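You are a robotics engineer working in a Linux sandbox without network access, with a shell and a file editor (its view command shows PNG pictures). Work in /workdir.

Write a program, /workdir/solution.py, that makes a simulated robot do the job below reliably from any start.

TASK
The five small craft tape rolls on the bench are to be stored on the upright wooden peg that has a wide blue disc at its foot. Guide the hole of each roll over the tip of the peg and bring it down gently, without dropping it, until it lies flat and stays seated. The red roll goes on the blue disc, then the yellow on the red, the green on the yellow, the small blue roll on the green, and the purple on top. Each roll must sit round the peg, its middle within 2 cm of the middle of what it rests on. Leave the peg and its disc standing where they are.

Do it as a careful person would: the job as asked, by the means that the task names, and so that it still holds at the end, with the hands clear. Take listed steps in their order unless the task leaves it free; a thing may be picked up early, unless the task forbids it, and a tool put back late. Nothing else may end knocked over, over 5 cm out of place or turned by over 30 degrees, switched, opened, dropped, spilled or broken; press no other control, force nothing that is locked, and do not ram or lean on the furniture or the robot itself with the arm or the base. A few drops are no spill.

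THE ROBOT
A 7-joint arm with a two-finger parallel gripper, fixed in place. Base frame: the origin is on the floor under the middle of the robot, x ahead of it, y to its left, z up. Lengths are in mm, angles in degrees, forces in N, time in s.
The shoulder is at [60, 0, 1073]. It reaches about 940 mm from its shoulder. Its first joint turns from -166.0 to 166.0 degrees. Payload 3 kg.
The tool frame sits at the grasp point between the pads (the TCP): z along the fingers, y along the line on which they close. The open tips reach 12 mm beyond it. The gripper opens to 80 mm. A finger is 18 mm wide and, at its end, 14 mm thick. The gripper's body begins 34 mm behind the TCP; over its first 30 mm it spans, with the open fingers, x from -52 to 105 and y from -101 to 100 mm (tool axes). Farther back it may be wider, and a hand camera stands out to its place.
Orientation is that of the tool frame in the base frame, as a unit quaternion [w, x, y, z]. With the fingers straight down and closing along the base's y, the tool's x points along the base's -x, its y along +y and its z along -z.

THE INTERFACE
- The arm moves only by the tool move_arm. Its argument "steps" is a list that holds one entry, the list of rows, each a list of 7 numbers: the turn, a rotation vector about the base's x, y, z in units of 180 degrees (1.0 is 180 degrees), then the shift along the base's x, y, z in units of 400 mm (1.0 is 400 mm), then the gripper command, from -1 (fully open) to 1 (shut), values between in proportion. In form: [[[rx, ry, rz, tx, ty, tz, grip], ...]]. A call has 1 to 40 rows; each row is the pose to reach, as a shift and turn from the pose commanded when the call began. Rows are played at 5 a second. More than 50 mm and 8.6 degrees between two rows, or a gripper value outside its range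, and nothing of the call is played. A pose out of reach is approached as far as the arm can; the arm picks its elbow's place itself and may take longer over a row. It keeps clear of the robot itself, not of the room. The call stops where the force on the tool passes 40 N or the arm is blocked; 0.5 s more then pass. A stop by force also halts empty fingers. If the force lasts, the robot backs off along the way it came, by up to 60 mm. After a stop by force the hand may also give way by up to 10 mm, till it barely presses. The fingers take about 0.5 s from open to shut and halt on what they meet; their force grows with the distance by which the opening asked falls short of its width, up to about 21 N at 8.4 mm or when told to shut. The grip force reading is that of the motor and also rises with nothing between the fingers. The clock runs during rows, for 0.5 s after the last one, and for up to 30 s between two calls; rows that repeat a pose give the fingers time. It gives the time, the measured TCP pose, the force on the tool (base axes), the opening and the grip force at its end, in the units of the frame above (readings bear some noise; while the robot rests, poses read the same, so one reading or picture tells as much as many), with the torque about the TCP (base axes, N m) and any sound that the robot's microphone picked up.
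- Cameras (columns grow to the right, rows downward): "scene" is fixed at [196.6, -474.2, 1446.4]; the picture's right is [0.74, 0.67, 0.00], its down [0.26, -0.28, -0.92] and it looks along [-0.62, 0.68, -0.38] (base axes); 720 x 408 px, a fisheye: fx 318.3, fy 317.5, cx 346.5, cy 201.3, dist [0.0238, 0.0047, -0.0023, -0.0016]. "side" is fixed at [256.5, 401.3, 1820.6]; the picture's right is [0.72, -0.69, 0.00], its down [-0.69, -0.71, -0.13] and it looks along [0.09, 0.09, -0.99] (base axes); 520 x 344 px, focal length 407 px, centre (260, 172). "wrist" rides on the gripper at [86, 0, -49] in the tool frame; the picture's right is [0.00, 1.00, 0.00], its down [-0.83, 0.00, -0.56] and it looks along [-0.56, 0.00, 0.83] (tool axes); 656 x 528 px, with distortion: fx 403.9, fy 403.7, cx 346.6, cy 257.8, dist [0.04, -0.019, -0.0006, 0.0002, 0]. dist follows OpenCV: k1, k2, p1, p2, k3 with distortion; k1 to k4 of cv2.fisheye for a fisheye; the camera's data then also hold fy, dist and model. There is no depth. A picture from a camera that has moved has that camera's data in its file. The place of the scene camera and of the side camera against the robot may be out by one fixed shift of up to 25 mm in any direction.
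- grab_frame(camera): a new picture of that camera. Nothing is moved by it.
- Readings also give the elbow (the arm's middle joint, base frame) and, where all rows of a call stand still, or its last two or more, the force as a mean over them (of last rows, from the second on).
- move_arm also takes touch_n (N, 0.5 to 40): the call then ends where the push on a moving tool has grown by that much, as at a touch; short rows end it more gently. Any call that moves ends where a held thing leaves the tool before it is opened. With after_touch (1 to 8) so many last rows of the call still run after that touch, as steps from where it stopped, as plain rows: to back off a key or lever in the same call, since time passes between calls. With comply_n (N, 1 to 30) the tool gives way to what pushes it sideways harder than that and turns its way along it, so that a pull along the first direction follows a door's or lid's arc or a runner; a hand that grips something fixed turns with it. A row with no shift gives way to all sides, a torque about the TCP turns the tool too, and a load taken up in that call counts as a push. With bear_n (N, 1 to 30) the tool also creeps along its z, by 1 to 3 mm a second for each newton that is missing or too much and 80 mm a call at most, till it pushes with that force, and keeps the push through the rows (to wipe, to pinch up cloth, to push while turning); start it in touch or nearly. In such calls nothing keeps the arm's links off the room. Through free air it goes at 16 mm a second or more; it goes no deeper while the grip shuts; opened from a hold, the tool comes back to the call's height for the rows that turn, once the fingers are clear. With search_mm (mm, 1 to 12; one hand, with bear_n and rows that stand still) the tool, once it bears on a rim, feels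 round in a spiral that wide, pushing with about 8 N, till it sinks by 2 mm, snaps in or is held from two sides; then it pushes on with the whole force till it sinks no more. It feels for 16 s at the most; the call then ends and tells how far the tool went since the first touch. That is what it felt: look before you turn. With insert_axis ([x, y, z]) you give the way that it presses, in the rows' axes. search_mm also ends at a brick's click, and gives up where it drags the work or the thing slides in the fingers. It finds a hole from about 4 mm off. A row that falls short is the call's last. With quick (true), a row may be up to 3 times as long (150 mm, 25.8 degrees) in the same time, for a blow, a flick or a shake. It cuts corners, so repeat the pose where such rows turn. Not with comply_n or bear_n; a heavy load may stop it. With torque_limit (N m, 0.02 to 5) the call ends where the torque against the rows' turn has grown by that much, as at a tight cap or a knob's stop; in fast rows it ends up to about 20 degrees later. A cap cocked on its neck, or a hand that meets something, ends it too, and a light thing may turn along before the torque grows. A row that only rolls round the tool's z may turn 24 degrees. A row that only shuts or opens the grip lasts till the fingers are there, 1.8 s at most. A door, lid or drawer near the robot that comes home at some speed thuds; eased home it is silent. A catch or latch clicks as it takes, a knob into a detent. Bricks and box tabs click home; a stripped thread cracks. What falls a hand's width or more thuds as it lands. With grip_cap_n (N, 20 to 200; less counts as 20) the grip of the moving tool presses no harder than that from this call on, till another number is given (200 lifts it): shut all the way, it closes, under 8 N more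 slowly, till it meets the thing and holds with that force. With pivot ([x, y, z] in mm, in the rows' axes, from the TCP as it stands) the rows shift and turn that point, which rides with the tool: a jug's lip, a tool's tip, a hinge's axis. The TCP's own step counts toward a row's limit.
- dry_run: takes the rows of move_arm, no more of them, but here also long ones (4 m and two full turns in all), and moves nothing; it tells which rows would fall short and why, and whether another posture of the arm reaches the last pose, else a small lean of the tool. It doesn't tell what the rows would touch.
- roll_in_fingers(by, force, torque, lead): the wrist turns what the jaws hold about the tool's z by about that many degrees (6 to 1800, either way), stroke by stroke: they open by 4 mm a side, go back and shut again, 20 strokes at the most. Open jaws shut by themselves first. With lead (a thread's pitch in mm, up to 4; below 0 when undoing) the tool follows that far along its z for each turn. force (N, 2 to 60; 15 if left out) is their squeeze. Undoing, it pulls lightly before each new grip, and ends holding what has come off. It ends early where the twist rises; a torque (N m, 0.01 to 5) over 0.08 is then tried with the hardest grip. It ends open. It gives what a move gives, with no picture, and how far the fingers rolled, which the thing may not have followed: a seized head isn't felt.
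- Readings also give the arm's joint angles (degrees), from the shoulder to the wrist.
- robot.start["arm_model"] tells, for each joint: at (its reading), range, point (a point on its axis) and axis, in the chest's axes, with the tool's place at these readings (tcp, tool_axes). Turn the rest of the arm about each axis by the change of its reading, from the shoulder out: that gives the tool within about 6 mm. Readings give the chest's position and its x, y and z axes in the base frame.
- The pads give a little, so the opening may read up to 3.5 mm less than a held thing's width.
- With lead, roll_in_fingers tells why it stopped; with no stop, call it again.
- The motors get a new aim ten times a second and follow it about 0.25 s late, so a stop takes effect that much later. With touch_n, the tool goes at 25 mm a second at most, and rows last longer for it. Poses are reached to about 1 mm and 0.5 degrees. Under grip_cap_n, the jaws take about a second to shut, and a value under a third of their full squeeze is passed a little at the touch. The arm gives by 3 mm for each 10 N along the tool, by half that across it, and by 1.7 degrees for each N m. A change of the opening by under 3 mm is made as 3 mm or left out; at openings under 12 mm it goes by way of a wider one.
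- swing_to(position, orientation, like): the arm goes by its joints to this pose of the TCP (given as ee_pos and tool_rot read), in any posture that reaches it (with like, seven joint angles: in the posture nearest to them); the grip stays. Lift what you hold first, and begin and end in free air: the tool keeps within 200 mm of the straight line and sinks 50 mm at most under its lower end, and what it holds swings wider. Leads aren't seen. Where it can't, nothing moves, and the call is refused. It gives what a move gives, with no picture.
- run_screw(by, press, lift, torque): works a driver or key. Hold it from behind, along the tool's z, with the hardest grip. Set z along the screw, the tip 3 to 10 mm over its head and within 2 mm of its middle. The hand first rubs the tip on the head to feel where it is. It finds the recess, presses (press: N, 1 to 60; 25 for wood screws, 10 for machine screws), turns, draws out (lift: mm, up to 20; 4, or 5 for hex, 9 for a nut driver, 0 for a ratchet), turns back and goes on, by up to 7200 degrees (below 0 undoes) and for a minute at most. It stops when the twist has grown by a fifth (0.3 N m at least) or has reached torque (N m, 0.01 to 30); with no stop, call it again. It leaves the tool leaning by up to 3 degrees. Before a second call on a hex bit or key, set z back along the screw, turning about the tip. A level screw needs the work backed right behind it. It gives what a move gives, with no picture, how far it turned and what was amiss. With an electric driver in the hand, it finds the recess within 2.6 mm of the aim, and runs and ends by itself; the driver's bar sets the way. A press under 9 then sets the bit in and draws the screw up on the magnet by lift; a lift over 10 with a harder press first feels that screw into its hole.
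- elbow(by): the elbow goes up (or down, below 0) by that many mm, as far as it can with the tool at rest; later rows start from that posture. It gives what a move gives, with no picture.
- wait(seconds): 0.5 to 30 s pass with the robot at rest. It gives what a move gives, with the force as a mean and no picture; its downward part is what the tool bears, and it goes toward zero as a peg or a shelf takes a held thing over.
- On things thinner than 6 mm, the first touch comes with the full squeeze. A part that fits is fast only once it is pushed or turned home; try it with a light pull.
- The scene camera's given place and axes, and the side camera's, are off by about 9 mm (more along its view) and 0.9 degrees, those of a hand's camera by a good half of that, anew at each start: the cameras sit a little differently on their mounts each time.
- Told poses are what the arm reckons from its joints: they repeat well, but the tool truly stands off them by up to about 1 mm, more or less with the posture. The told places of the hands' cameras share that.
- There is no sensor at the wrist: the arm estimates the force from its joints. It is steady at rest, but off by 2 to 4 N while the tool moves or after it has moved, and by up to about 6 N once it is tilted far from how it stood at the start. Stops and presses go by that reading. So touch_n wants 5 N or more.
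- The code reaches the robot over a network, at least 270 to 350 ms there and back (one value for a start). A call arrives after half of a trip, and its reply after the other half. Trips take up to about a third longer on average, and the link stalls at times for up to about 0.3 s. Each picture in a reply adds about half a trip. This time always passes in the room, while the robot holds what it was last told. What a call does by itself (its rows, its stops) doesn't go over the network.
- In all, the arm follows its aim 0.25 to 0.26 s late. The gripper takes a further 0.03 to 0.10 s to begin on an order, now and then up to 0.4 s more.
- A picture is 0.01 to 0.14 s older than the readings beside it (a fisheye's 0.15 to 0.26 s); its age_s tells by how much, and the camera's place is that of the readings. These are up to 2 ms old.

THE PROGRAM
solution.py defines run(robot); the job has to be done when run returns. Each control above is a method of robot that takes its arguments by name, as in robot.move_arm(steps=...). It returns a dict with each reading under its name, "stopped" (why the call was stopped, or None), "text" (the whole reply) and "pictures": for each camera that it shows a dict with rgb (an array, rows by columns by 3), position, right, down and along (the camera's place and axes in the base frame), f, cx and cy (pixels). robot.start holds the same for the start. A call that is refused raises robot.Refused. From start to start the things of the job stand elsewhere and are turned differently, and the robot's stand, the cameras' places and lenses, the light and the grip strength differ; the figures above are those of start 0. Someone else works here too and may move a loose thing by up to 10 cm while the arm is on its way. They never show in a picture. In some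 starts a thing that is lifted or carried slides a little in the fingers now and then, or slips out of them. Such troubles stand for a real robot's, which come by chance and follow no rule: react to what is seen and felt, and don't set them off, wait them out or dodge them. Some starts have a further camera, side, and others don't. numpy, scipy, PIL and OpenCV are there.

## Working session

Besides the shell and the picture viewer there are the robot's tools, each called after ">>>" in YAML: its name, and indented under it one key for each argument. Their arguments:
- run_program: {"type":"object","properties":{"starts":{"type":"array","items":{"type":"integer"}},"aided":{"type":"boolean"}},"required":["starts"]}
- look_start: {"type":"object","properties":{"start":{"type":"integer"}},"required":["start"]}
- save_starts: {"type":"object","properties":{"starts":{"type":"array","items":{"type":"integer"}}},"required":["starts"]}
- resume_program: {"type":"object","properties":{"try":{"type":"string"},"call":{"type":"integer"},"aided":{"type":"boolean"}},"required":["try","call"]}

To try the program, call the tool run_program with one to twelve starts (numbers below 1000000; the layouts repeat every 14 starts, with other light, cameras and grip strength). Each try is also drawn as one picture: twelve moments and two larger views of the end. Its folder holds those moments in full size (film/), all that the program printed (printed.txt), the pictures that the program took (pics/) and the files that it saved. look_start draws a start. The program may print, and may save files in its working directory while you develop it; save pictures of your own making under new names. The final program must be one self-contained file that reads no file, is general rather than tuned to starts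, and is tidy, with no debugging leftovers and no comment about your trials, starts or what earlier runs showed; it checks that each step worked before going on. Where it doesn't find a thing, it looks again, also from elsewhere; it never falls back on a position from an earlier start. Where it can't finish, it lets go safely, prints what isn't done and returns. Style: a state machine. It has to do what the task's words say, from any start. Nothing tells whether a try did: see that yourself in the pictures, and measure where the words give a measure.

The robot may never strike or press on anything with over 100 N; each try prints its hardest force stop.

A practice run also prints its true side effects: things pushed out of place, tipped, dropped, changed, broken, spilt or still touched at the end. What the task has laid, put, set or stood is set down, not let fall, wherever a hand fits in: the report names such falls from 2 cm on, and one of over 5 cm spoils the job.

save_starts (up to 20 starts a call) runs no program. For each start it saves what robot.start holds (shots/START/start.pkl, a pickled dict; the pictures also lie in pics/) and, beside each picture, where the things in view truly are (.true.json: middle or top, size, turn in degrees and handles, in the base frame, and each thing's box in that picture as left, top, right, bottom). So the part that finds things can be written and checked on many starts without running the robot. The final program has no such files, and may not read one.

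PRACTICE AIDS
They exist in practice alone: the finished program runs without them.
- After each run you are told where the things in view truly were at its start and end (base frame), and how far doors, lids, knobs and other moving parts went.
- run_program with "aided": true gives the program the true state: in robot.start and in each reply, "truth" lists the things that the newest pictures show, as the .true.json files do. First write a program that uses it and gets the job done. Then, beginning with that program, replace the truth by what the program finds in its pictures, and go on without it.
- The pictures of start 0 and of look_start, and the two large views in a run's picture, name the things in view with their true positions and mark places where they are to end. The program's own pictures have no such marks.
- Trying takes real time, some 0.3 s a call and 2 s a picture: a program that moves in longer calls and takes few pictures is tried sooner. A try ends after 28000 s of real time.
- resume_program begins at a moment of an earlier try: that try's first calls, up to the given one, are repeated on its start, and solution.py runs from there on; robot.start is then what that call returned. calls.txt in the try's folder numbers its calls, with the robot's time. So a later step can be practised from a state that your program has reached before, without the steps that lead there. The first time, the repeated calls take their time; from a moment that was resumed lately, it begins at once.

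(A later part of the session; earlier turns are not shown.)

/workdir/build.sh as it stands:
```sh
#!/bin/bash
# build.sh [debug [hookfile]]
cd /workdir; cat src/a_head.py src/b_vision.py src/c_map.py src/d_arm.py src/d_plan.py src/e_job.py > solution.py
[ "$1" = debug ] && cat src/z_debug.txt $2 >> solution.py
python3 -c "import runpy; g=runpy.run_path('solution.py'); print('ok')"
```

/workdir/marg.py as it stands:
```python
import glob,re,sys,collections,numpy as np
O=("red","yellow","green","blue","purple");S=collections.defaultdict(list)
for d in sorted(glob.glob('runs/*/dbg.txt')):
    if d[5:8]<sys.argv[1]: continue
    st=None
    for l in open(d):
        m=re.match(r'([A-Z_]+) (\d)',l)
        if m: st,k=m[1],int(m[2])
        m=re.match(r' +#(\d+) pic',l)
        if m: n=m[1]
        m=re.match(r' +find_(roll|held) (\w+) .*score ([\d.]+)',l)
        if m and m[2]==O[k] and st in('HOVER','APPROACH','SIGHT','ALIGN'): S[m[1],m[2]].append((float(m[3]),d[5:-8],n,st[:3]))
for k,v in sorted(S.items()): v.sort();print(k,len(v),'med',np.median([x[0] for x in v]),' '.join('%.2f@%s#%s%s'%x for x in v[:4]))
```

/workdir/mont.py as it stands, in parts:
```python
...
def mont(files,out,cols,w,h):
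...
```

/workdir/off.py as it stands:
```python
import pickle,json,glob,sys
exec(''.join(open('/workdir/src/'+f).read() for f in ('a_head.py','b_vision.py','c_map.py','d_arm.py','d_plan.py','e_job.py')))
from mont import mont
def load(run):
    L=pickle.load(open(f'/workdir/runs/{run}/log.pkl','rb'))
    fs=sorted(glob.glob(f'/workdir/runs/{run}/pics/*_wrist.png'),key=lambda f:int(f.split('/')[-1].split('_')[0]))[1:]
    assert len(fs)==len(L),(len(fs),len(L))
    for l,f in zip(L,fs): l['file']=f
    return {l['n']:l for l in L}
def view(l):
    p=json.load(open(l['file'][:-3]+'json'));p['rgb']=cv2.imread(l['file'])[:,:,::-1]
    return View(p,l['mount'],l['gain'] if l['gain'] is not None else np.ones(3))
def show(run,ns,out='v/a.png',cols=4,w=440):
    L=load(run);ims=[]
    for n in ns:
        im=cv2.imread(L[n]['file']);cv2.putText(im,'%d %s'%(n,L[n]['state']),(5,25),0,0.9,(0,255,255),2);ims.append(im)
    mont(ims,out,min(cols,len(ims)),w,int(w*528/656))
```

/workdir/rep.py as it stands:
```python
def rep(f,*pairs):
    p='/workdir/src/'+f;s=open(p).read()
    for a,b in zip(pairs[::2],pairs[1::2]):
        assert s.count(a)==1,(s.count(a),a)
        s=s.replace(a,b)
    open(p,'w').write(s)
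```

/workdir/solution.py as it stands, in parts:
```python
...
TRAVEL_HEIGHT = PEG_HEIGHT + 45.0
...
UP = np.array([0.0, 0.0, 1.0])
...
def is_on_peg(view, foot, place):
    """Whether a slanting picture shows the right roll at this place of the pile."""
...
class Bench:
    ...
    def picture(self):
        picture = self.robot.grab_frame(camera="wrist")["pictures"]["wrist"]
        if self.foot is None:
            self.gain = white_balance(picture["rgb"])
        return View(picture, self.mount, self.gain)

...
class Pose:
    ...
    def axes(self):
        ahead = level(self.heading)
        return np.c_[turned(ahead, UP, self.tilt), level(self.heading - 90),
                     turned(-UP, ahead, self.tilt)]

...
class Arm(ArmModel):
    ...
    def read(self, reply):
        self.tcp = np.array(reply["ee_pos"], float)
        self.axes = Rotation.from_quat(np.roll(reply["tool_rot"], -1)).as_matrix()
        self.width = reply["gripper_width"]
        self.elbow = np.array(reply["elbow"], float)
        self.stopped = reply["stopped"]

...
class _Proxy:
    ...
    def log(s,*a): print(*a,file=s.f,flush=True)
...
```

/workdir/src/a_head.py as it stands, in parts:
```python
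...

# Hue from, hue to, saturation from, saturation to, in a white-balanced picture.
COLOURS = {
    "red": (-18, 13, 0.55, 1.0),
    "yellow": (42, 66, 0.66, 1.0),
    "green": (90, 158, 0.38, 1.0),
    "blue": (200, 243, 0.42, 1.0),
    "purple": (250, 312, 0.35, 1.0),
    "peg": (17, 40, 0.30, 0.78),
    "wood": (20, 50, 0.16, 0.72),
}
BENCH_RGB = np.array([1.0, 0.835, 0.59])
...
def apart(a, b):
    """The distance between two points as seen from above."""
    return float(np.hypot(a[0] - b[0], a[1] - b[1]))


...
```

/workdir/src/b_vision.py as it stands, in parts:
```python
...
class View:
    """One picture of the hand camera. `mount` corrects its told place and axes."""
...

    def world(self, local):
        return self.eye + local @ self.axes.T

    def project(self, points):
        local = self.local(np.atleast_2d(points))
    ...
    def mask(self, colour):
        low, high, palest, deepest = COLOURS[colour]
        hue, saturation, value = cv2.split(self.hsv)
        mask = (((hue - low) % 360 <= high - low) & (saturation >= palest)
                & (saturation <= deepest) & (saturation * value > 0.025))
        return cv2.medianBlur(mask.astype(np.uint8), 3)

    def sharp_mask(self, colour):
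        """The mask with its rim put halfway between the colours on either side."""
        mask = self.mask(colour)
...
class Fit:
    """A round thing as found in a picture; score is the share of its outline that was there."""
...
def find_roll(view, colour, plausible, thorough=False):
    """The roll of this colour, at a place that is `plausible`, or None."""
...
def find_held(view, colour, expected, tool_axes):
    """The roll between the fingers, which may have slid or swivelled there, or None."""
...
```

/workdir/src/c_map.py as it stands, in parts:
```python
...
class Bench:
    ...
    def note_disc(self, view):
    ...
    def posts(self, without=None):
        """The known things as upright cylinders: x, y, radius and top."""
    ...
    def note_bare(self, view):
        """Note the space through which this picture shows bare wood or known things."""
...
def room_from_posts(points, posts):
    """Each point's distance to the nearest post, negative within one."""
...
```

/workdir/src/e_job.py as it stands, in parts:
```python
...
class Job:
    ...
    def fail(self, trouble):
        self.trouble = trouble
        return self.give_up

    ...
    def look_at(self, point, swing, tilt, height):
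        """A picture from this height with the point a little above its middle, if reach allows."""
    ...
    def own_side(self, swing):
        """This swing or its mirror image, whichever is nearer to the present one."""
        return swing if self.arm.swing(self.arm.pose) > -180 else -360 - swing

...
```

```bash
cd /workdir && cat src/e_job.py
```

```text
# ---------------------------------------------------------------- the job

class Job:
    """The state machine. Each state is a method that returns the next one."""

    STATES_PER_ROLL = 70

    def __init__(self, robot):
        self.robot = robot
        self.arm = Arm(robot)
        self.bench = Bench(robot, self.arm.shoulder)
        self.states_used = 0    # for the present roll
        self.grasp = None       # the planned pose at the roll
        self.pull = None        # how the roll is to be drawn, if it can't be grasped where it is
        self.failed = []        # poses that proved blocked or out of reach
        self.looked_round = []  # places round which the free space has been looked at
        self.hold = None        # the roll in the fingers
        self.tip = None         # the peg's tip as last sighted
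        self.last_place = None  # where the present roll was last known to be
        self.felt_seat = False
        self.trouble = "too many attempts"

    def run(self):
        state = self.find_peg
        while state not in (self.finish, self.give_up):
            self.states_used += 1
            try:
                state = state() if self.states_used <= self.STATES_PER_ROLL else self.give_up
            except self.robot.Refused as refusal:
                state = self.fail(f"a call was refused ({refusal})")
        state()

    # -- helpers

    @property
    def colour(self):
        return ORDER[self.bench.piled]

    @property
    def safe_z(self):
        if self.bench.z is None:
            return self.robot.start["ee_pos"][2]
        return self.bench.z + TRAVEL_HEIGHT

    @property
    def seat(self):
        """Where the present roll's middle is to end."""
        bench = self.bench
        return at_height(bench.foot, bench.z + DISC_TOP + (bench.piled + 0.5) * ROLL_HEIGHT)

    def fail(self, trouble):
        self.trouble = trouble
        return self.give_up

    def travel(self, goal):
        return self.arm.travel(goal, self.safe_z)

    def go_over(self, pose):
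        """Go to the safe height over a planned pose and take up its posture."""
        if not self.travel(self.arm.drawn_in(pose.at(self.safe_z))):
            return False
        self.arm.set_swivel(pose.swivel)
        return True

    def rise(self):
        if self.arm.tcp[2] < self.safe_z - 3:
            self.arm.follow([self.arm.drawn_in(self.arm.pose.at(self.safe_z))], speed=90)

    def look_at(self, point, swing, tilt, height):
        """A picture from this height with the point a little above its middle, if reach allows."""
        pose = Pose(at_height(point, self.bench.z + height), self.arm.bearing(point) + swing, tilt)
        eye = pose.tcp + pose.axes @ CAMERA_PLACE
        back = (eye[2] - point[2]) * np.tan(np.radians(tilt - CAMERA_DOWN_TILT + 7))
        shift = at_height(point - back * level(pose.heading) - eye, 0)
        self.travel(self.arm.drawn_in(pose.shifted(shift), ARM_LENGTH - 50))
        return self.bench.picture()

    def own_side(self, swing):
        """This swing or its mirror image, whichever is nearer to the present one."""
        return swing if self.arm.swing(self.arm.pose) > -180 else -360 - swing

    def planner(self):
        return Planner(self.arm, self.bench, self.failed)

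    def look_for_roll(self, view):
        """Note the loose rolls in this picture. True if the present one is among them."""
        for colour in ORDER[self.bench.piled + 1:]:
            self.bench.note_roll(view, colour)
        found = self.bench.note_roll(view, self.colour, thorough=True)
        self.bench.note_bare(view)
        return found

    def measure_hold(self, view):
        arm = self.arm
        expected = Fit(arm.tcp + arm.axes @ self.hold.centre, arm.axes @ self.hold.axis)
        fit = find_held(view, self.colour, expected, arm.axes)
        return fit and Hold((fit.centre - arm.tcp) @ arm.axes, fit.axis @ arm.axes)

    def let_go(self):
        self.arm.set_opening(READY)
        self.hold = None
        self.last_place = at_height(self.arm.tcp, self.bench.z)
        self.rise()

    # -- states

    def find_peg(self):
        """Look round from high up till the disc is seen."""
        arm = self.arm
        first = arm.bearing(arm.tcp)
        for radius, height in ((550, 200), (450, 270)):
            for turn in (0, 30, -30, -60, 60, 90, -90):
                bearing = np.clip(first + turn, -130, 130)
                place = arm.shoulder + radius * level(bearing) + height * UP
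                self.travel(Pose(place, bearing - 180, 8))
                view = self.bench.picture()
                if self.bench.note_disc(view):
                    for colour in ORDER:
                        self.bench.note_roll(view, colour)
                    return self.survey
        return self.fail("the peg was not found")

    def survey(self):
        """Look at the things from several sides, which also calibrates the camera."""
        bench, views, disc_seen_from = self.bench, [], []
        for swing, tilt, height in ((-180, 12, 390), (-270, 38, 340), (-170, 25, 290),
                                    (-80, 42, 330)):
            view = self.look_at(bench.middle(), swing, tilt, height)
            if bench.note_disc(view):
                disc_seen_from.append(self.arm.pose.heading)
            for colour in ORDER:
                bench.note_roll(view, colour)
            views.append(view)
        if not disc_seen_from or np.ptp(disc_seen_from) < 70:
            self.bench = Bench(self.robot, self.arm.shoulder)
            return self.find_peg
        bench.calibrated = True
        for view in views:
            bench.note_bare(view)
        return self.plan

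    def search(self):
        """Look for the present roll, near where it was and then farther and farther round."""
        self.bench.forget_roll(self.colour)
        self.arm.opening = WIDE
        foot = self.bench.foot
        near = self.bench.middle() if self.last_place is None else self.last_place
        sweep = [self.arm.shoulder + 680 * level(self.arm.bearing(foot) + turn)
                 for turn in (25, -25, -50, 50)]
        looks = [(near, self.own_side(-80), 34, 340), (near, -180, 15, 380),
                 (foot, -270, 36, 300), (foot, -70, 36, 300)]
        looks += [(at_height(point, self.bench.z), -130, 25, 380) for point in sweep]
        for look in looks:
            view = self.look_at(*look)
            self.bench.note_disc(view)
            if self.look_for_roll(view):
                return self.plan
        if self.felt_seat:
            return self.next_roll
        return self.fail(f"the {self.colour} roll was not found")

    def plan(self):
        """Choose from which side to take the roll."""
        roll = self.bench.rolls.get(self.colour)
        if roll is None:
            return self.search
        self.last_place, self.felt_seat = at_height(roll.centre, self.bench.z), False
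        planner = self.planner()
        self.grasp, self.pull = planner.straight_grasp(roll), None
        if self.grasp is not None:
            return self.hover
        if all(apart(place, roll.centre) > 40 for place in self.looked_round):
            return self.look_round
        for doubts in range(3):
            self.grasp = planner.any_grasp(roll, doubts)
            if self.grasp is None:
                self.grasp, self.pull = planner.hook(roll, doubts)
            if self.grasp is not None:
                return self.hover
        return self.fail(f"the hand can't get at the {self.colour} roll")

    def look_round(self):
        """See more of the free space round a roll that is hard to get at."""
        self.looked_round.append(self.last_place)
        outward = self.arm.bearing(self.last_place)
        for turn, swing, tilt in ((-50, -20, 48), (50, -20, 48), (120, -60, 30), (180, -180, 20),
                                  (-120, -270, 45)):
            point = self.last_place + 130 * level(outward + turn)
            self.bench.note_bare(self.look_at(point, swing, tilt, 370))
        return self.plan

    def hover(self):
        """Go over the roll and see that all is still as planned."""
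        if not self.go_over(self.grasp):
            return self.blocked
        return self.confirm_roll(8) or self.approach

    def approach(self):
        """Sink till the tips are just above the roll, and look at it from close by."""
        self.arm.opening = self.grasp.opening
        if not self.arm.creep(self.grasp.shifted(36 * UP), FIRM_TOUCH):
            return self.blocked
        return self.confirm_roll(4) or (self.take if self.pull is None else self.draw_out)

    def confirm_roll(self, allowed_shift):
        """Aim the grasp anew by a fresh picture; if things have changed, give the state to go to."""
        bench = self.bench
        before = bench.rolls[self.colour]
        view = bench.picture()
        bench.note_disc(view)
        if not self.look_for_roll(view):
            return self.search
        roll = bench.rolls[self.colour]
        if apart(roll.centre, before.centre) > allowed_shift or abs(roll.axis @ before.axis) < 0.96:
            return self.plan
        self.grasp = self.grasp.shifted(roll.centre - before.centre)
        planner, swivel = self.planner(), self.arm.swivel
        swivel = np.clip(self.grasp.swivel, swivel - ELBOW_PLAY, swivel + ELBOW_PLAY)
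        merit = planner.merit(replace(self.grasp, swivel=swivel), planner.floor_under(roll))
        return None if np.isfinite(merit) else self.blocked

    def blocked(self):
        """Back off upwards from a grasp that didn't work, to try another."""
        self.failed.append(self.grasp)
        self.let_go()
        return self.plan

    def draw_out(self):
        """Slide the roll, by a fingertip in its hole, to where it can be grasped."""
        arm, hook, roll = self.arm, self.grasp, self.bench.rolls[self.colour]
        arm.follow([hook.at(arm.pose.tcp[2])])
        arm.creep(hook, LIGHT_TOUCH)
        if arm.tcp[2] > hook.tcp[2] + ROLL_HEIGHT / 2:
            return self.blocked
        drawn = arm.creep(arm.pose.shifted(self.pull), FIRM_TOUCH)
        self.bench.rolls[self.colour] = Fit(roll.centre + at_height(arm.tcp - hook.tcp, 0), UP)
        return self.plan if drawn else self.blocked

    def take(self):
        """Sink round the roll, feeling for what it lies on, and close the fingers."""
        arm, grasp, roll = self.arm, self.grasp, self.bench.rolls[self.colour]
        arm.follow([grasp.at(arm.pose.tcp[2])])
        if roll.lean < 15:
            if not arm.feel_down(grasp.tcp[2] - TIP_GAP, early=6):
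                return self.blocked
            floor = arm.tcp[2] - tip_depth(grasp.tilt)
            if arm.stopped and abs(floor - self.bench.z) < 3:
                self.bench.note_touch(floor)
            arm.follow([grasp.at(arm.tcp[2] + TIP_GAP)])
        elif not arm.lower(grasp.tcp[2], LIGHT_TOUCH) and arm.tcp[2] > grasp.tcp[2] + 6:
            return self.blocked
        arm.set_opening(SQUEEZE)
        if not arm.holds or arm.width > 2 * ROLL_RADIUS + 5:
            return self.blocked
        self.hold = Hold((roll.centre - arm.tcp) @ arm.axes * [1, 0, 1],
                         unit(roll.axis @ arm.axes * [1, 0, 1]))
        self.bench.forget_roll(self.colour)
        return self.carry if self.hold.fits_peg() else self.lay_down

    def carry(self):
        """Bring the roll, level, to where the camera sees the peg just past it."""
        arm, seat, tilt = self.arm, self.seat, self.hold.thread_tilt
        self.rise()
        if not arm.holds:
            return self.lost
        seated = self.planner().setting(self.hold, seat, tilt, self.bench.z + PEG_HEIGHT)
        if seated is None:
            return self.fail("the hand can't get at the peg")
        beside = Pose(seat - 78 * level(seated.heading), seated.heading, GRASP_TILT)
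        arrived = self.travel(beside.at(self.safe_z + 60))
        if not arm.holds:
            return self.lost
        if not arrived:
            self.failed.append(seated)
            return self.carry
        return self.sight

    def sight(self):
        """Measure, in one picture, the peg's tip and how the roll sits in the fingers."""
        bench = self.bench
        before = bench.foot
        view = bench.picture()
        hold = self.measure_hold(view)
        self.hold = hold or self.hold
        disc_seen = bench.note_disc(view)
        over_disc = at_height(bench.foot, bench.z + PEG_HEIGHT - PEG_DOME)
        tip = find_tip(view, over_disc)
        if tip is None and not disc_seen:
            return self.refind_peg
        if apart(bench.foot, before) > 8:
            return self.carry
        if hold is None or not hold.fits_peg():
            return self.lay_down
        self.tip = at_height(over_disc if tip is None else tip, bench.z + PEG_HEIGHT)
        return self.align

    def refind_peg(self):
        for swing, tilt in ((self.own_side(-70), 38), (-180, 12)):
            if self.bench.note_disc(self.look_at(self.bench.foot, swing, tilt, 320)):
                return self.carry
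        return self.fail("the peg was not found again")

    def align(self):
        """Bring the hole over the tip and see that the roll hasn't slid meanwhile."""
        arm, hold = self.arm, self.hold
        pose = hold.pose_for(self.tip + UP * (ROLL_HEIGHT / 2 + 9), arm.pose.heading,
                             hold.thread_tilt)
        arrived = arm.follow([pose.shifted(20 * UP), pose], speed=80)
        if not arm.holds:
            return self.lost
        if not arrived:
            self.failed.append(pose)
            return self.carry
        now = self.measure_hold(self.bench.picture())
        if now is not None and apart(arm.tcp + arm.axes @ now.centre, self.tip) > 3:
            return self.carry
        return self.thread

    def thread(self):
        """Bring the roll down the peg till it is felt to rest on the pile."""
        arm = self.arm
        seated = self.hold.pose_for(self.seat, arm.pose.heading, arm.pose.tilt)
        down = arm.feel_down(seated.tcp[2], early=9)
        if not arm.holds:
            return self.lost
        if not down:
            self.failed.append(seated)
            return self.carry
        self.felt_seat = bool(arm.stopped)
        return self.release

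    def release(self):
        self.let_go()
        return self.inspect

    def lost(self):
        """The roll has left the fingers: it may be on the peg or anywhere on the bench."""
        self.let_go()
        return self.inspect if apart(self.last_place, self.bench.foot) < 40 else self.search

    def lay_down(self):
        """Lay the roll flat on a free spot, to take it anew."""
        arm, hold = self.arm, self.hold
        self.rise()
        tilt = float(np.clip(hold.level_tilt, *BENCH_TILTS))
        for doubts, spot in product(range(3), self.bench.free_spots(arm.tcp)[:12]):
            centre = spot + UP * half_height(hold.level_tilt - tilt)
            pose = self.planner().setting(hold, centre, tilt, spot[2], doubts)
            if pose is not None:
                break
        else:
            return self.fail(f"there is no room to lay the {self.colour} roll down")
        z = max(pose.tcp[2], spot[2] + tip_depth(tilt))
        down = arm.holds and self.go_over(pose) and arm.feel_down(z, early=16)
        if not arm.holds:
            return self.lost
        if not down:
            self.failed.append(pose)
            return self.lay_down
        self.let_go()
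        self.bench.rolls[self.colour] = Fit(spot + UP * ROLL_HEIGHT / 2, UP)
        return self.plan

    def inspect(self):
        """Look at the pile from the side: every roll so far has to be in its place."""
        foot = self.bench.foot
        for swing in (self.own_side(-45), self.own_side(-65)):
            view = self.look_at(foot + UP * 70, swing, 62, TRAVEL_HEIGHT)
            self.bench.note_disc(view)
            self.bench.note_bare(view)
            if all(is_on_peg(view, self.bench.foot, place) for place in range(self.bench.piled + 1)):
                return self.next_roll
        return self.search

    def next_roll(self):
        self.bench.piled += 1
        self.states_used, self.failed, self.felt_seat, self.last_place = 0, [], False, None
        return self.plan if self.bench.piled < len(ORDER) else self.finish

    def finish(self):
        self.rise()
        print("Done: all five rolls are on the peg.")

    def give_up(self):
        """Lay down what is held, get clear and tell what is left."""
        try:
            for _ in range(3):
                if self.hold is not None and self.arm.holds:
                    self.lay_down()
            if self.arm.holds:
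                self.arm.lower(self.bench.z, LIGHT_TOUCH)
            self.arm.set_opening(READY)
            self.rise()
        except self.robot.Refused as refusal:
            print(f"The arm could not be cleared: {refusal}")
        print(f"Not done: {self.trouble}. Not on the peg: {', '.join(ORDER[self.bench.piled:])}.")


def run(robot):
    Job(robot).run()
```

```bash
cd /workdir && cat > y.py <<'E'
from off import *
ims=[]
for run,n in (('008_start12',46),('007_start4',44),('014_start17',59)):
    L=load(run);v=view(L[n]);im=cv2.imread(L[n]['file'])
    m=v.sharp_mask('yellow')
    ims.append(im.copy())
    c,_=cv2.findContours(m,cv2.RETR_LIST,cv2.CHAIN_APPROX_NONE);cv2.drawContours(im,c,-1,(255,0,255),1);ims.append(im)
mont(ims,'v/a.png',2,656,528)
E
python3 y.py; python3 marg.py 016
```

```text
('held', 'blue') 23 med 0.78 0.62@021_start45#156ALI 0.64@021_start45#128SIG 0.64@021_start47#126ALI 0.68@016_start32#148ALI
('held', 'green') 47 med 0.97 0.82@016_start30#102ALI 0.85@021_start46#75SIG 0.85@021_start47#104ALI 0.86@016_start32#114ALI
('held', 'purple') 25 med 0.89 0.80@021_start46#137SIG 0.80@021_start46#139ALI 0.83@020_start43#127ALI 0.83@021_start47#145SIG
('held', 'red') 72 med 0.89 0.70@021_start45#57ALI 0.71@021_start45#55SIG 0.79@021_start47#43SIG 0.79@021_start47#45ALI
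('held', 'yellow') 47 med 0.99 0.59@021_start47#70ALI 0.65@021_start45#83ALI 0.75@016_start38#85SIG 0.77@016_start30#60SIG
('roll', 'blue') 34 med 1.0 0.80@021_start45#147APP 0.84@021_start45#145HOV 0.89@020_start42#110HOV 0.93@020_start42#96APP
('roll', 'green') 32 med 0.96 0.93@016_start30#93APP 0.93@016_start31#120HOV 0.93@016_start32#105APP 0.93@017_start44#55HOV
('roll', 'purple') 30 med 0.995 0.97@016_start31#172HOV 0.97@016_start32#155HOV 0.97@021_start46#106HOV 0.98@020_start42#129HOV
('roll', 'red') 39 med 0.98 0.90@021_start45#45HOV 0.92@017_start42#12HOV 0.95@017_start43#13HOV 0.95@017_start44#16APP
('roll', 'yellow') 32 med 1.0 0.99@016_start30#36HOV 0.99@016_start30#39APP 1.00@016_start30#50HOV 1.00@016_start30#53APP
```

View /workdir/v/a.png

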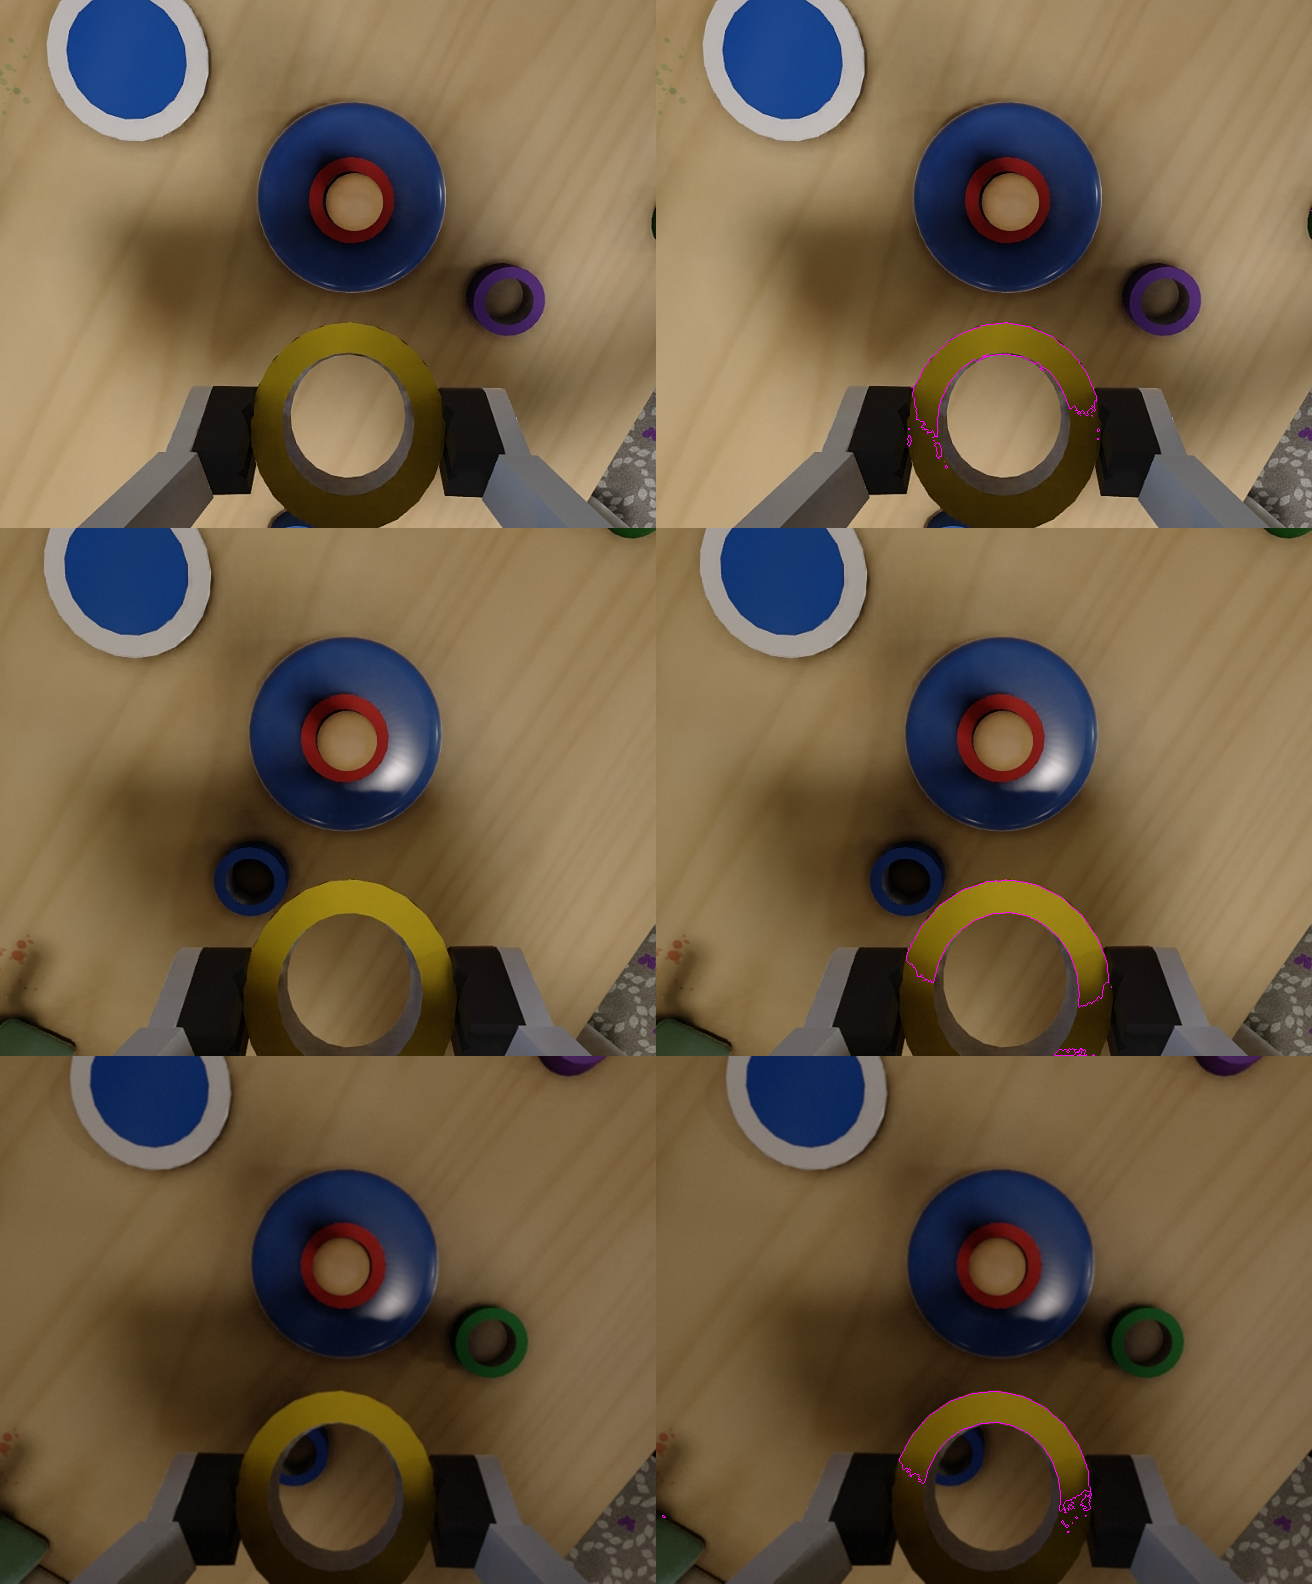

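```bash
cd /workdir && cat > y.py <<'E'
from off import *
for run,n in (('008_start12',46),('007_start4',44),('014_start17',59)):
    L=load(run);v=view(L[n]);print(run,L[n]['gain'].round(3))
    for name,(x,y) in dict(lit=(350,345 if n!=44 else 368),shadeL=(268,460),shadeR=(430,465),shadeB=(300,510),woodshade=(165,255),woodshade2=(300,310),wood=(560,100)).items():
        p=v.hsv[y-4:y+5,x-4:x+5].reshape(-1,3)
        print('  ',name,np.median(p,0).round(2),p.std(0).round(2))
E
python3 y.py; cat src/z_debug.txt
```

```text
008_start12 [1.02  1.    0.956]
   lit [47.5   0.89  0.53] [0.16 0.   0.01]
   shadeL [41.03  0.92  0.23] [0.4  0.01 0.  ]
   shadeR [39.95  0.92  0.2 ] [0.5  0.01 0.  ]
   shadeB [40.72  0.92  0.2 ] [0.48 0.01 0.  ]
   woodshade [34.75  0.62  0.38] [0.25 0.   0.  ]
   woodshade2 [34.6   0.61  0.37] [0.24 0.01 0.01]
   wood [35.11  0.39  0.66] [0.26 0.   0.  ]
007_start4 [1.009 1.    1.011]
   lit [48.23  0.86  0.63] [0.13 0.   0.  ]
   shadeL [40.85  0.95  0.27] [0.73 0.01 0.02]
   shadeR [43.42  0.91  0.29] [0.33 0.01 0.02]
   shadeB [30.83  0.48  0.26] [0.56 0.01 0.  ]
   woodshade [36.31  0.52  0.42] [0.43 0.01 0.01]
   woodshade2 [33.42  0.66  0.28] [0.53 0.01 0.01]
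   wood [35.84  0.41  0.61] [0.41 0.01 0.  ]
014_start17 [0.967 1.    1.055]
   lit [48.49  0.89  0.49] [0.21 0.   0.  ]
   shadeL [36.49  0.91  0.15] [2.97 0.18 0.  ]
   shadeR [40.    0.92  0.1 ] [2.16 0.04 0.02]
   shadeB [36.7   0.94  0.11] [0.92 0.08 0.01]
   woodshade [35.33  0.61  0.3 ] [0.63 0.01 0.01]
   woodshade2 [30.44  0.7   0.19] [0.61 0.01 0.  ]
   wood [35.77  0.42  0.48] [0.55 0.01 0.  ]


# ======== DEBUG
import pickle, time
class _Proxy:
    def __init__(s, r):
        s.r=r; s.start=r.start; s.Refused=r.Refused; s.truth=r.start.get('truth'); s.last=r.start; s.n=0; s.pics=[]; s.f=open('dbg.txt','w'); s.state=''
    def log(s,*a): print(*a,file=s.f,flush=True)
    def swing_to(s,**k):
        s.log('    swing_to like',np.round(k['like']).astype(int).tolist(),'swivel now',s.job.arm.swivel)
        try: return s.move_arm(s.r.swing_to,**k)
        except s.Refused as e: s.log('    REFUSED',e); raise
    def move_arm(s,fn=None,**k):
        o=(fn or s.r.move_arm)(**k); s.n+=1; s.truth=o.get('truth'); s.last=o
        extra=[l for l in o['text'].split('\n') if not l.startswith(('clock','ee_','tool_','contact','wrist_','gripper_','finger_','joint','elbow','chest'))]
        s.log('    #%d t=%.0f'%(s.n,o['clock']),o['ee_pos'],'w',o['gripper_width'],'q',np.round(o['joint angles']).astype(int).tolist(),'F',o['contact_force'],' '.join(extra).replace("the force on the tool changed by as much as was asked; the commanded pose now lies on the row's line, as far along as the tool got",'TOUCH'))
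        return o
    def grab_frame(s,**k):
        o=s.r.grab_frame(**k); s.n+=1; s.truth=o.get('truth')
        s.pics.append(dict(n=s.n,state=s.state,truth=s.truth,mount=s.job.bench.mount,gain=s.job.bench.gain,tcp=s.job.arm.tcp,axes=s.job.arm.axes,z=s.job.bench.z,foot=s.job.bench.foot,piled=s.job.bench.piled))
        s.log('    #%d pic'%s.n)
        return o
    def __getattr__(s,n):
        s.n+=1
        return getattr(s.r,n)
def run(robot):
    P=_Proxy(robot); job=P.job=Job(P); G=Job.run.__globals__
    def wf(n):
        f=G[n]
        def g(*a,**k):
            o=f(*a,**k)
            tag=[x for x in a[1:3] if isinstance(x,(str,int))]
            if isinstance(o,Fit): P.log('      ',n,*tag,o.centre.round(1),'lean %.0f'%o.lean,'score %.2f'%o.score)
            elif n!='find_roll' and o is not True: P.log('      ',n,*tag,o if not isinstance(o,np.ndarray) else o.round(1))
            return o
        G[n]=g
    for n in ('find_roll','find_disc','find_tip','find_held','is_on_peg'): wf(n)
    def ws(n):
        f=getattr(job,n)
        def g():
            P.state=n; b=job.bench; t=''
            if P.truth and job.bench.piled<5:
                ts=[t for t in P.truth if t['name']=='craft tape roll']
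                if len(ts)==5: t='TRUE %s tilt %s tool %s'%(ts[job.bench.piled]['centre'],ts[job.bench.piled]['tilt'],((ts[job.bench.piled]['centre']-job.arm.tcp)@job.arm.axes).round(1))
            h=job.hold
            P.log(n.upper(),job.bench.piled,'swing %.0f t%.0f sv%.0f'%(job.arm.swing(job.arm.pose),job.arm.pose.tilt,job.arm.swivel),'hold %s %.0f'%(h.centre.round(1),h.level_tilt) if h else '',t,('mount %s z %.1f cpu %.0f'%(b.mount.round(2),b.z,time.process_time())) if n in('plan','finish') else '')
            if '_hook' in G: G['_hook'](n,job,P)
            return f()
        setattr(job,n,g)
    for n in 'find_peg survey search plan hover approach blocked draw_out take carry sight refind_peg align thread release lost lay_down inspect next_roll finish give_up look_round'.split():
        if hasattr(job,n): ws(n)
    try: job.run()
    finally: pickle.dump(P.pics,open('log.pkl','wb'))
```

```bash
cd /workdir && cat rep.py && cat > y.py <<'E'
from off import *
import os
from multiprocessing import Pool
old=View.mask
def new(self,colour):
    if colour!='yellow': return old(self,colour)
    h,s,v=cv2.split(self.hsv)
    m=(((h>=42)&(h<=66)&(s>=.66))|((h>=35)&(h<=42)&(s>=.83)))&(s*v>.025)
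    return cv2.medianBlur(m.astype(np.uint8),3)
def one(run):
    cv2.setNumThreads(1)
    try: L=load(run)
    except Exception as e: return []
    out=[]
    for n,l in L.items():
        if l.get('piled')!=1 or l['state'] not in('hover','approach','sight','align') or not l['truth']: continue
        ts=[t for t in l['truth'] if t['name']=='craft tape roll']
        if len(ts)!=5: continue
        c=np.array(ts[1]['centre'],float);v=view(l);r=[]
        for f in(old,new):
            View.mask=f
            if l['state'] in('sight','align'):
                ax=l['axes']@np.array([np.sin(np.radians(50)),0,-np.cos(np.radians(50))])
                fit=find_held(v,'yellow',Fit(c+[1,-1,1],ax),l['axes'])
            else: fit=find_roll(v,'yellow',lambda p,s:np.linalg.norm(p-c)<60+s,False)
            r+=[fit.score,apart(fit.centre,c)] if fit else [0,np.nan]
        out.append((run,n,l['state'],*r))
    return out
if __name__=='__main__':
    runs=[d.split('/')[1] for d in sorted(glob.glob('runs/*/log.pkl')) if d[5:8]>='007']
    R=sum(Pool(os.cpu_count()).map(one,runs),[])
    for st in('hover','approach','sight','align'):
        A=np.array([r[3:] for r in R if r[2]==st]);print(st,len(A),'min',np.nanmin(A,0).round(2),'p5',np.nanpercentile(A,5,0).round(2),'med',np.nanmedian(A,0).round(2),'p95',np.nanpercentile(A,95,0).round(2),'max',np.nanmax(A,0).round(2))
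    for r in R:
        if r[5]<r[3]-0.05 or r[5]<0.7: print(r[:3],np.round(r[3:],2))
E
OMP_NUM_THREADS=1 timeout 550 python3 y.py
```

```text
def rep(f,*pairs):
    p='/workdir/src/'+f;s=open(p).read()
    for a,b in zip(pairs[::2],pairs[1::2]):
        assert s.count(a)==1,(s.count(a),a)
        s=s.replace(a,b)
    open(p,'w').write(s)
hover 48 min [0.99 0.13 0.96 0.14] p5 [1.   0.21 0.99 0.2 ] med [1.   0.67 1.   0.67] p95 [1.   1.28 1.   1.3 ] max [1.   1.99 1.   1.99]
approach 48 min [0.93 0.1  0.99 0.1 ] p5 [1.   0.19 0.99 0.19] med [1.   0.66 1.   0.66] p95 [1.   1.31 1.   1.31] max [1.   2.57 1.   2.57]
sight 67 min [0.48 0.11 0.7  0.11] p5 [0.58 0.2  0.77 0.16] med [0.84 0.58 0.94 0.63] p95 [1.   1.41 1.   1.37] max [1.   1.92 1.   2.01]
align 44 min [0.59 0.22 0.69 0.15] p5 [0.68 0.28 0.73 0.2 ] med [0.86 0.63 0.9  0.63] p95 [0.98 1.55 1.   1.49] max [0.99 1.67 1.   1.73]
('011_start0', 43, 'sight') [0.7  0.82 0.7  0.9 ]
('014_start20', 46, 'align') [0.72 0.54 0.69 0.55]
```

```bash
cd /workdir && python3 - <<'E'
from rep import rep
rep('a_head.py',
'''# Hue from, hue to, saturation from, saturation to, in a white-balanced picture.
COLOURS = {
    "red": (-18, 13, 0.55, 1.0),
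    "yellow": (42, 66, 0.66, 1.0),
    "green": (90, 158, 0.38, 1.0),
    "blue": (200, 243, 0.42, 1.0),
    "purple": (250, 312, 0.35, 1.0),
    "peg": (17, 40, 0.30, 0.78),
    "wood": (20, 50, 0.16, 0.72),
}''',
'''# Ranges in a white-balanced picture: hue from, hue to, saturation from, saturation to.
COLOURS = {
    "red": [(-18, 13, 0.55, 1.0)],
    "yellow": [(42, 66, 0.66, 1.0), (35, 42, 0.83, 1.0)],   # in the light and in the shade
    "green": [(90, 158, 0.38, 1.0)],
    "blue": [(200, 243, 0.42, 1.0)],
    "purple": [(250, 312, 0.35, 1.0)],
    "peg": [(17, 40, 0.30, 0.78)],
    "wood": [(20, 50, 0.16, 0.72)],
}''')
rep('b_vision.py',
'''    def world(self, local):
        return self.eye + local @ self.axes.T

''','',
'''        low, high, palest, deepest = COLOURS[colour]
        hue, saturation, value = cv2.split(self.hsv)
        mask = (((hue - low) % 360 <= high - low) & (saturation >= palest)
                & (saturation <= deepest) & (saturation * value > 0.025))
        return cv2.medianBlur(mask.astype(np.uint8), 3)
''','''        hue, saturation, value = cv2.split(self.hsv)
        mask = np.zeros(hue.shape, bool)
        for low, high, pale, deep in COLOURS[colour]:
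            mask |= ((hue - low) % 360 <= high - low) & (saturation >= pale) & (saturation <= deep)
        mask &= saturation * value > 0.025
        return cv2.medianBlur(mask.astype(np.uint8), 3)
''')
E
./build.sh; awk 'length>100{print FILENAME":"FNR": "length": "$0}' src/*.py; python3 - <<'E'
import re,collections,ast
s=open('/workdir/solution.py').read()
t=ast.parse(s)
names=set()
for n in ast.walk(t):
    if isinstance(n,(ast.FunctionDef,ast.ClassDef)): names.add(n.name)
    if isinstance(n,ast.Name) and isinstance(n.ctx,ast.Store): names.add(n.id)
    if isinstance(n,ast.Attribute) and isinstance(n.ctx,ast.Store): names.add(n.attr)
    if isinstance(n,ast.alias): names.add(n.asname or n.name)
used=set()
for n in ast.walk(t):
    if isinstance(n,ast.Name) and isinstance(n.ctx,ast.Load): used.add(n.id)
    if isinstance(n,ast.Attribute) and isinstance(n.ctx,ast.Load): used.add(n.attr)
print(names-used)
E
python3 -m pyflakes solution.py; python3 -m pycodestyle --max-line-length=100 solution.py; grep -n -B3 '^# ------' solution.py
```

```text
ok
src/c_map.py:121: 102:         """Fit the camera's mount, the bench's height and the places to all that was seen and felt."""
src/c_map.py:175: 102:         """Roomy spots, best first, that are surely bench: between things seen on it or by the peg."""
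src/d_arm.py:265: 104:         """Sink till the touch that is due at this height. True unless it came over `early` too soon."""
src/d_plan.py:58: 102:         room = room_from_posts(np.r_[points, halfway], self.posts[self.posts[:, 3] > floor + 4]).min()
src/d_plan.py:75: 101:             choice = [(np.inf, replace(pose, swivel=swivel)) for swivel in swivels for pose in poses]
src/d_plan.py:125: 101:         """Poses with one fingertip in the roll's hole: in its middle, or as near as reach allows."""
src/e_job.py:206: 101:         """Aim the grasp anew by a fresh picture; if things have changed, give the state to go to."""
src/e_job.py:371: 101:             if all(is_on_peg(view, self.bench.foot, place) for place in range(self.bench.piled + 1)):
{'_'}
97-    return np.cos(angles) * first + np.sin(angles) * cross(axis, first)
98-
99-
100:# ---------------------------------------------------------------- pictures
--
347-        view.sample(mask, band + rise * UP).mean() > 0.7 for rise in (-3, 0, 3))
348-
349-
350:# ---------------------------------------------------------------- what is known of the bench
--
548-    return room.min(axis=1, initial=1000.0)
549-
550-
551:# ---------------------------------------------------------------- the arm
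--
840-        self.play([self.pose] * 4)
841-
842-
843:# ---------------------------------------------------------------- choosing poses
--
996-                    return pose, pull
997-        return None, None
998-
999:# ---------------------------------------------------------------- the job
python3.13: No module named pyflakes
python3.13: No module named pycodestyle
```

```bash
cd /workdir && python3 - <<'E'
from rep import rep
rep('c_map.py',
'''"""Fit the camera's mount, the bench's height and the places to all that was seen and felt."""''',
'''"""Fit the camera's mount, the bench's height and the places to what was seen and felt."""''',
'''"""Roomy spots, best first, that are surely bench: between things seen on it or by the peg."""''',
'''"""Roomy spots, best first, that are surely bench: between things on it or by the peg."""''')
rep('d_arm.py',
'''"""Sink till the touch that is due at this height. True unless it came over `early` too soon."""''',
'''"""Sink till the touch that is due at this height. False if it is more than `early`."""''')
rep('d_plan.py',
'''        room = room_from_posts(np.r_[points, halfway], self.posts[self.posts[:, 3] > floor + 4]).min()
''','''        posts = self.posts[self.posts[:, 3] > floor + 4]
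        room = room_from_posts(np.r_[points, halfway], posts).min()
''',
'''            choice = [(np.inf, replace(pose, swivel=swivel)) for swivel in swivels for pose in poses]
''','''            choice = [(np.inf, replace(pose, swivel=swivel))
                      for swivel, pose in product(swivels, poses)]
''',
'''"""Poses with one fingertip in the roll's hole: in its middle, or as near as reach allows."""''',
'''"""Poses with one fingertip in the roll's hole, as near its middle as reach allows."""''',
'''        return None, None

''','''        return None, None


''')
rep('e_job.py',
'''"""Aim the grasp anew by a fresh picture; if things have changed, give the state to go to."""''',
'''"""Aim the grasp anew by a fresh picture; if things have changed, give the next state."""''',
'''        foot = self.bench.foot
        for swing in (self.own_side(-45), self.own_side(-65)):
            view = self.look_at(foot + UP * 70, swing, 62, TRAVEL_HEIGHT)
            self.bench.note_disc(view)
            self.bench.note_bare(view)
            if all(is_on_peg(view, self.bench.foot, place) for place in range(self.bench.piled + 1)):
''','''        bench = self.bench
        for swing in (self.own_side(-45), self.own_side(-65)):
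            view = self.look_at(bench.foot + UP * 70, swing, 62, TRAVEL_HEIGHT)
            bench.note_disc(view)
            bench.note_bare(view)
            if all(is_on_peg(view, bench.foot, place) for place in range(bench.piled + 1)):
''',
'''                state = self.fail(f"a call was refused ({refusal})")
''','''                state = self.fail(f"a call was refused ({refusal})")
            except (ValueError, cv2.error) as error:
                state = self.fail(f"a picture or a pose could not be worked out ({error})")
''')
E
./build.sh; awk 'length>100' solution.py; tail -c 100 solution.py | od -c | tail -3; grep -n -i 'debug\|truth\|pickle\|open(' solution.py; cp -r src bak/src_022
```

```text
ok
0000120               J   o   b   (   r   o   b   o   t   )   .   r   u
0000140   n   (   )  \n
0000144
```

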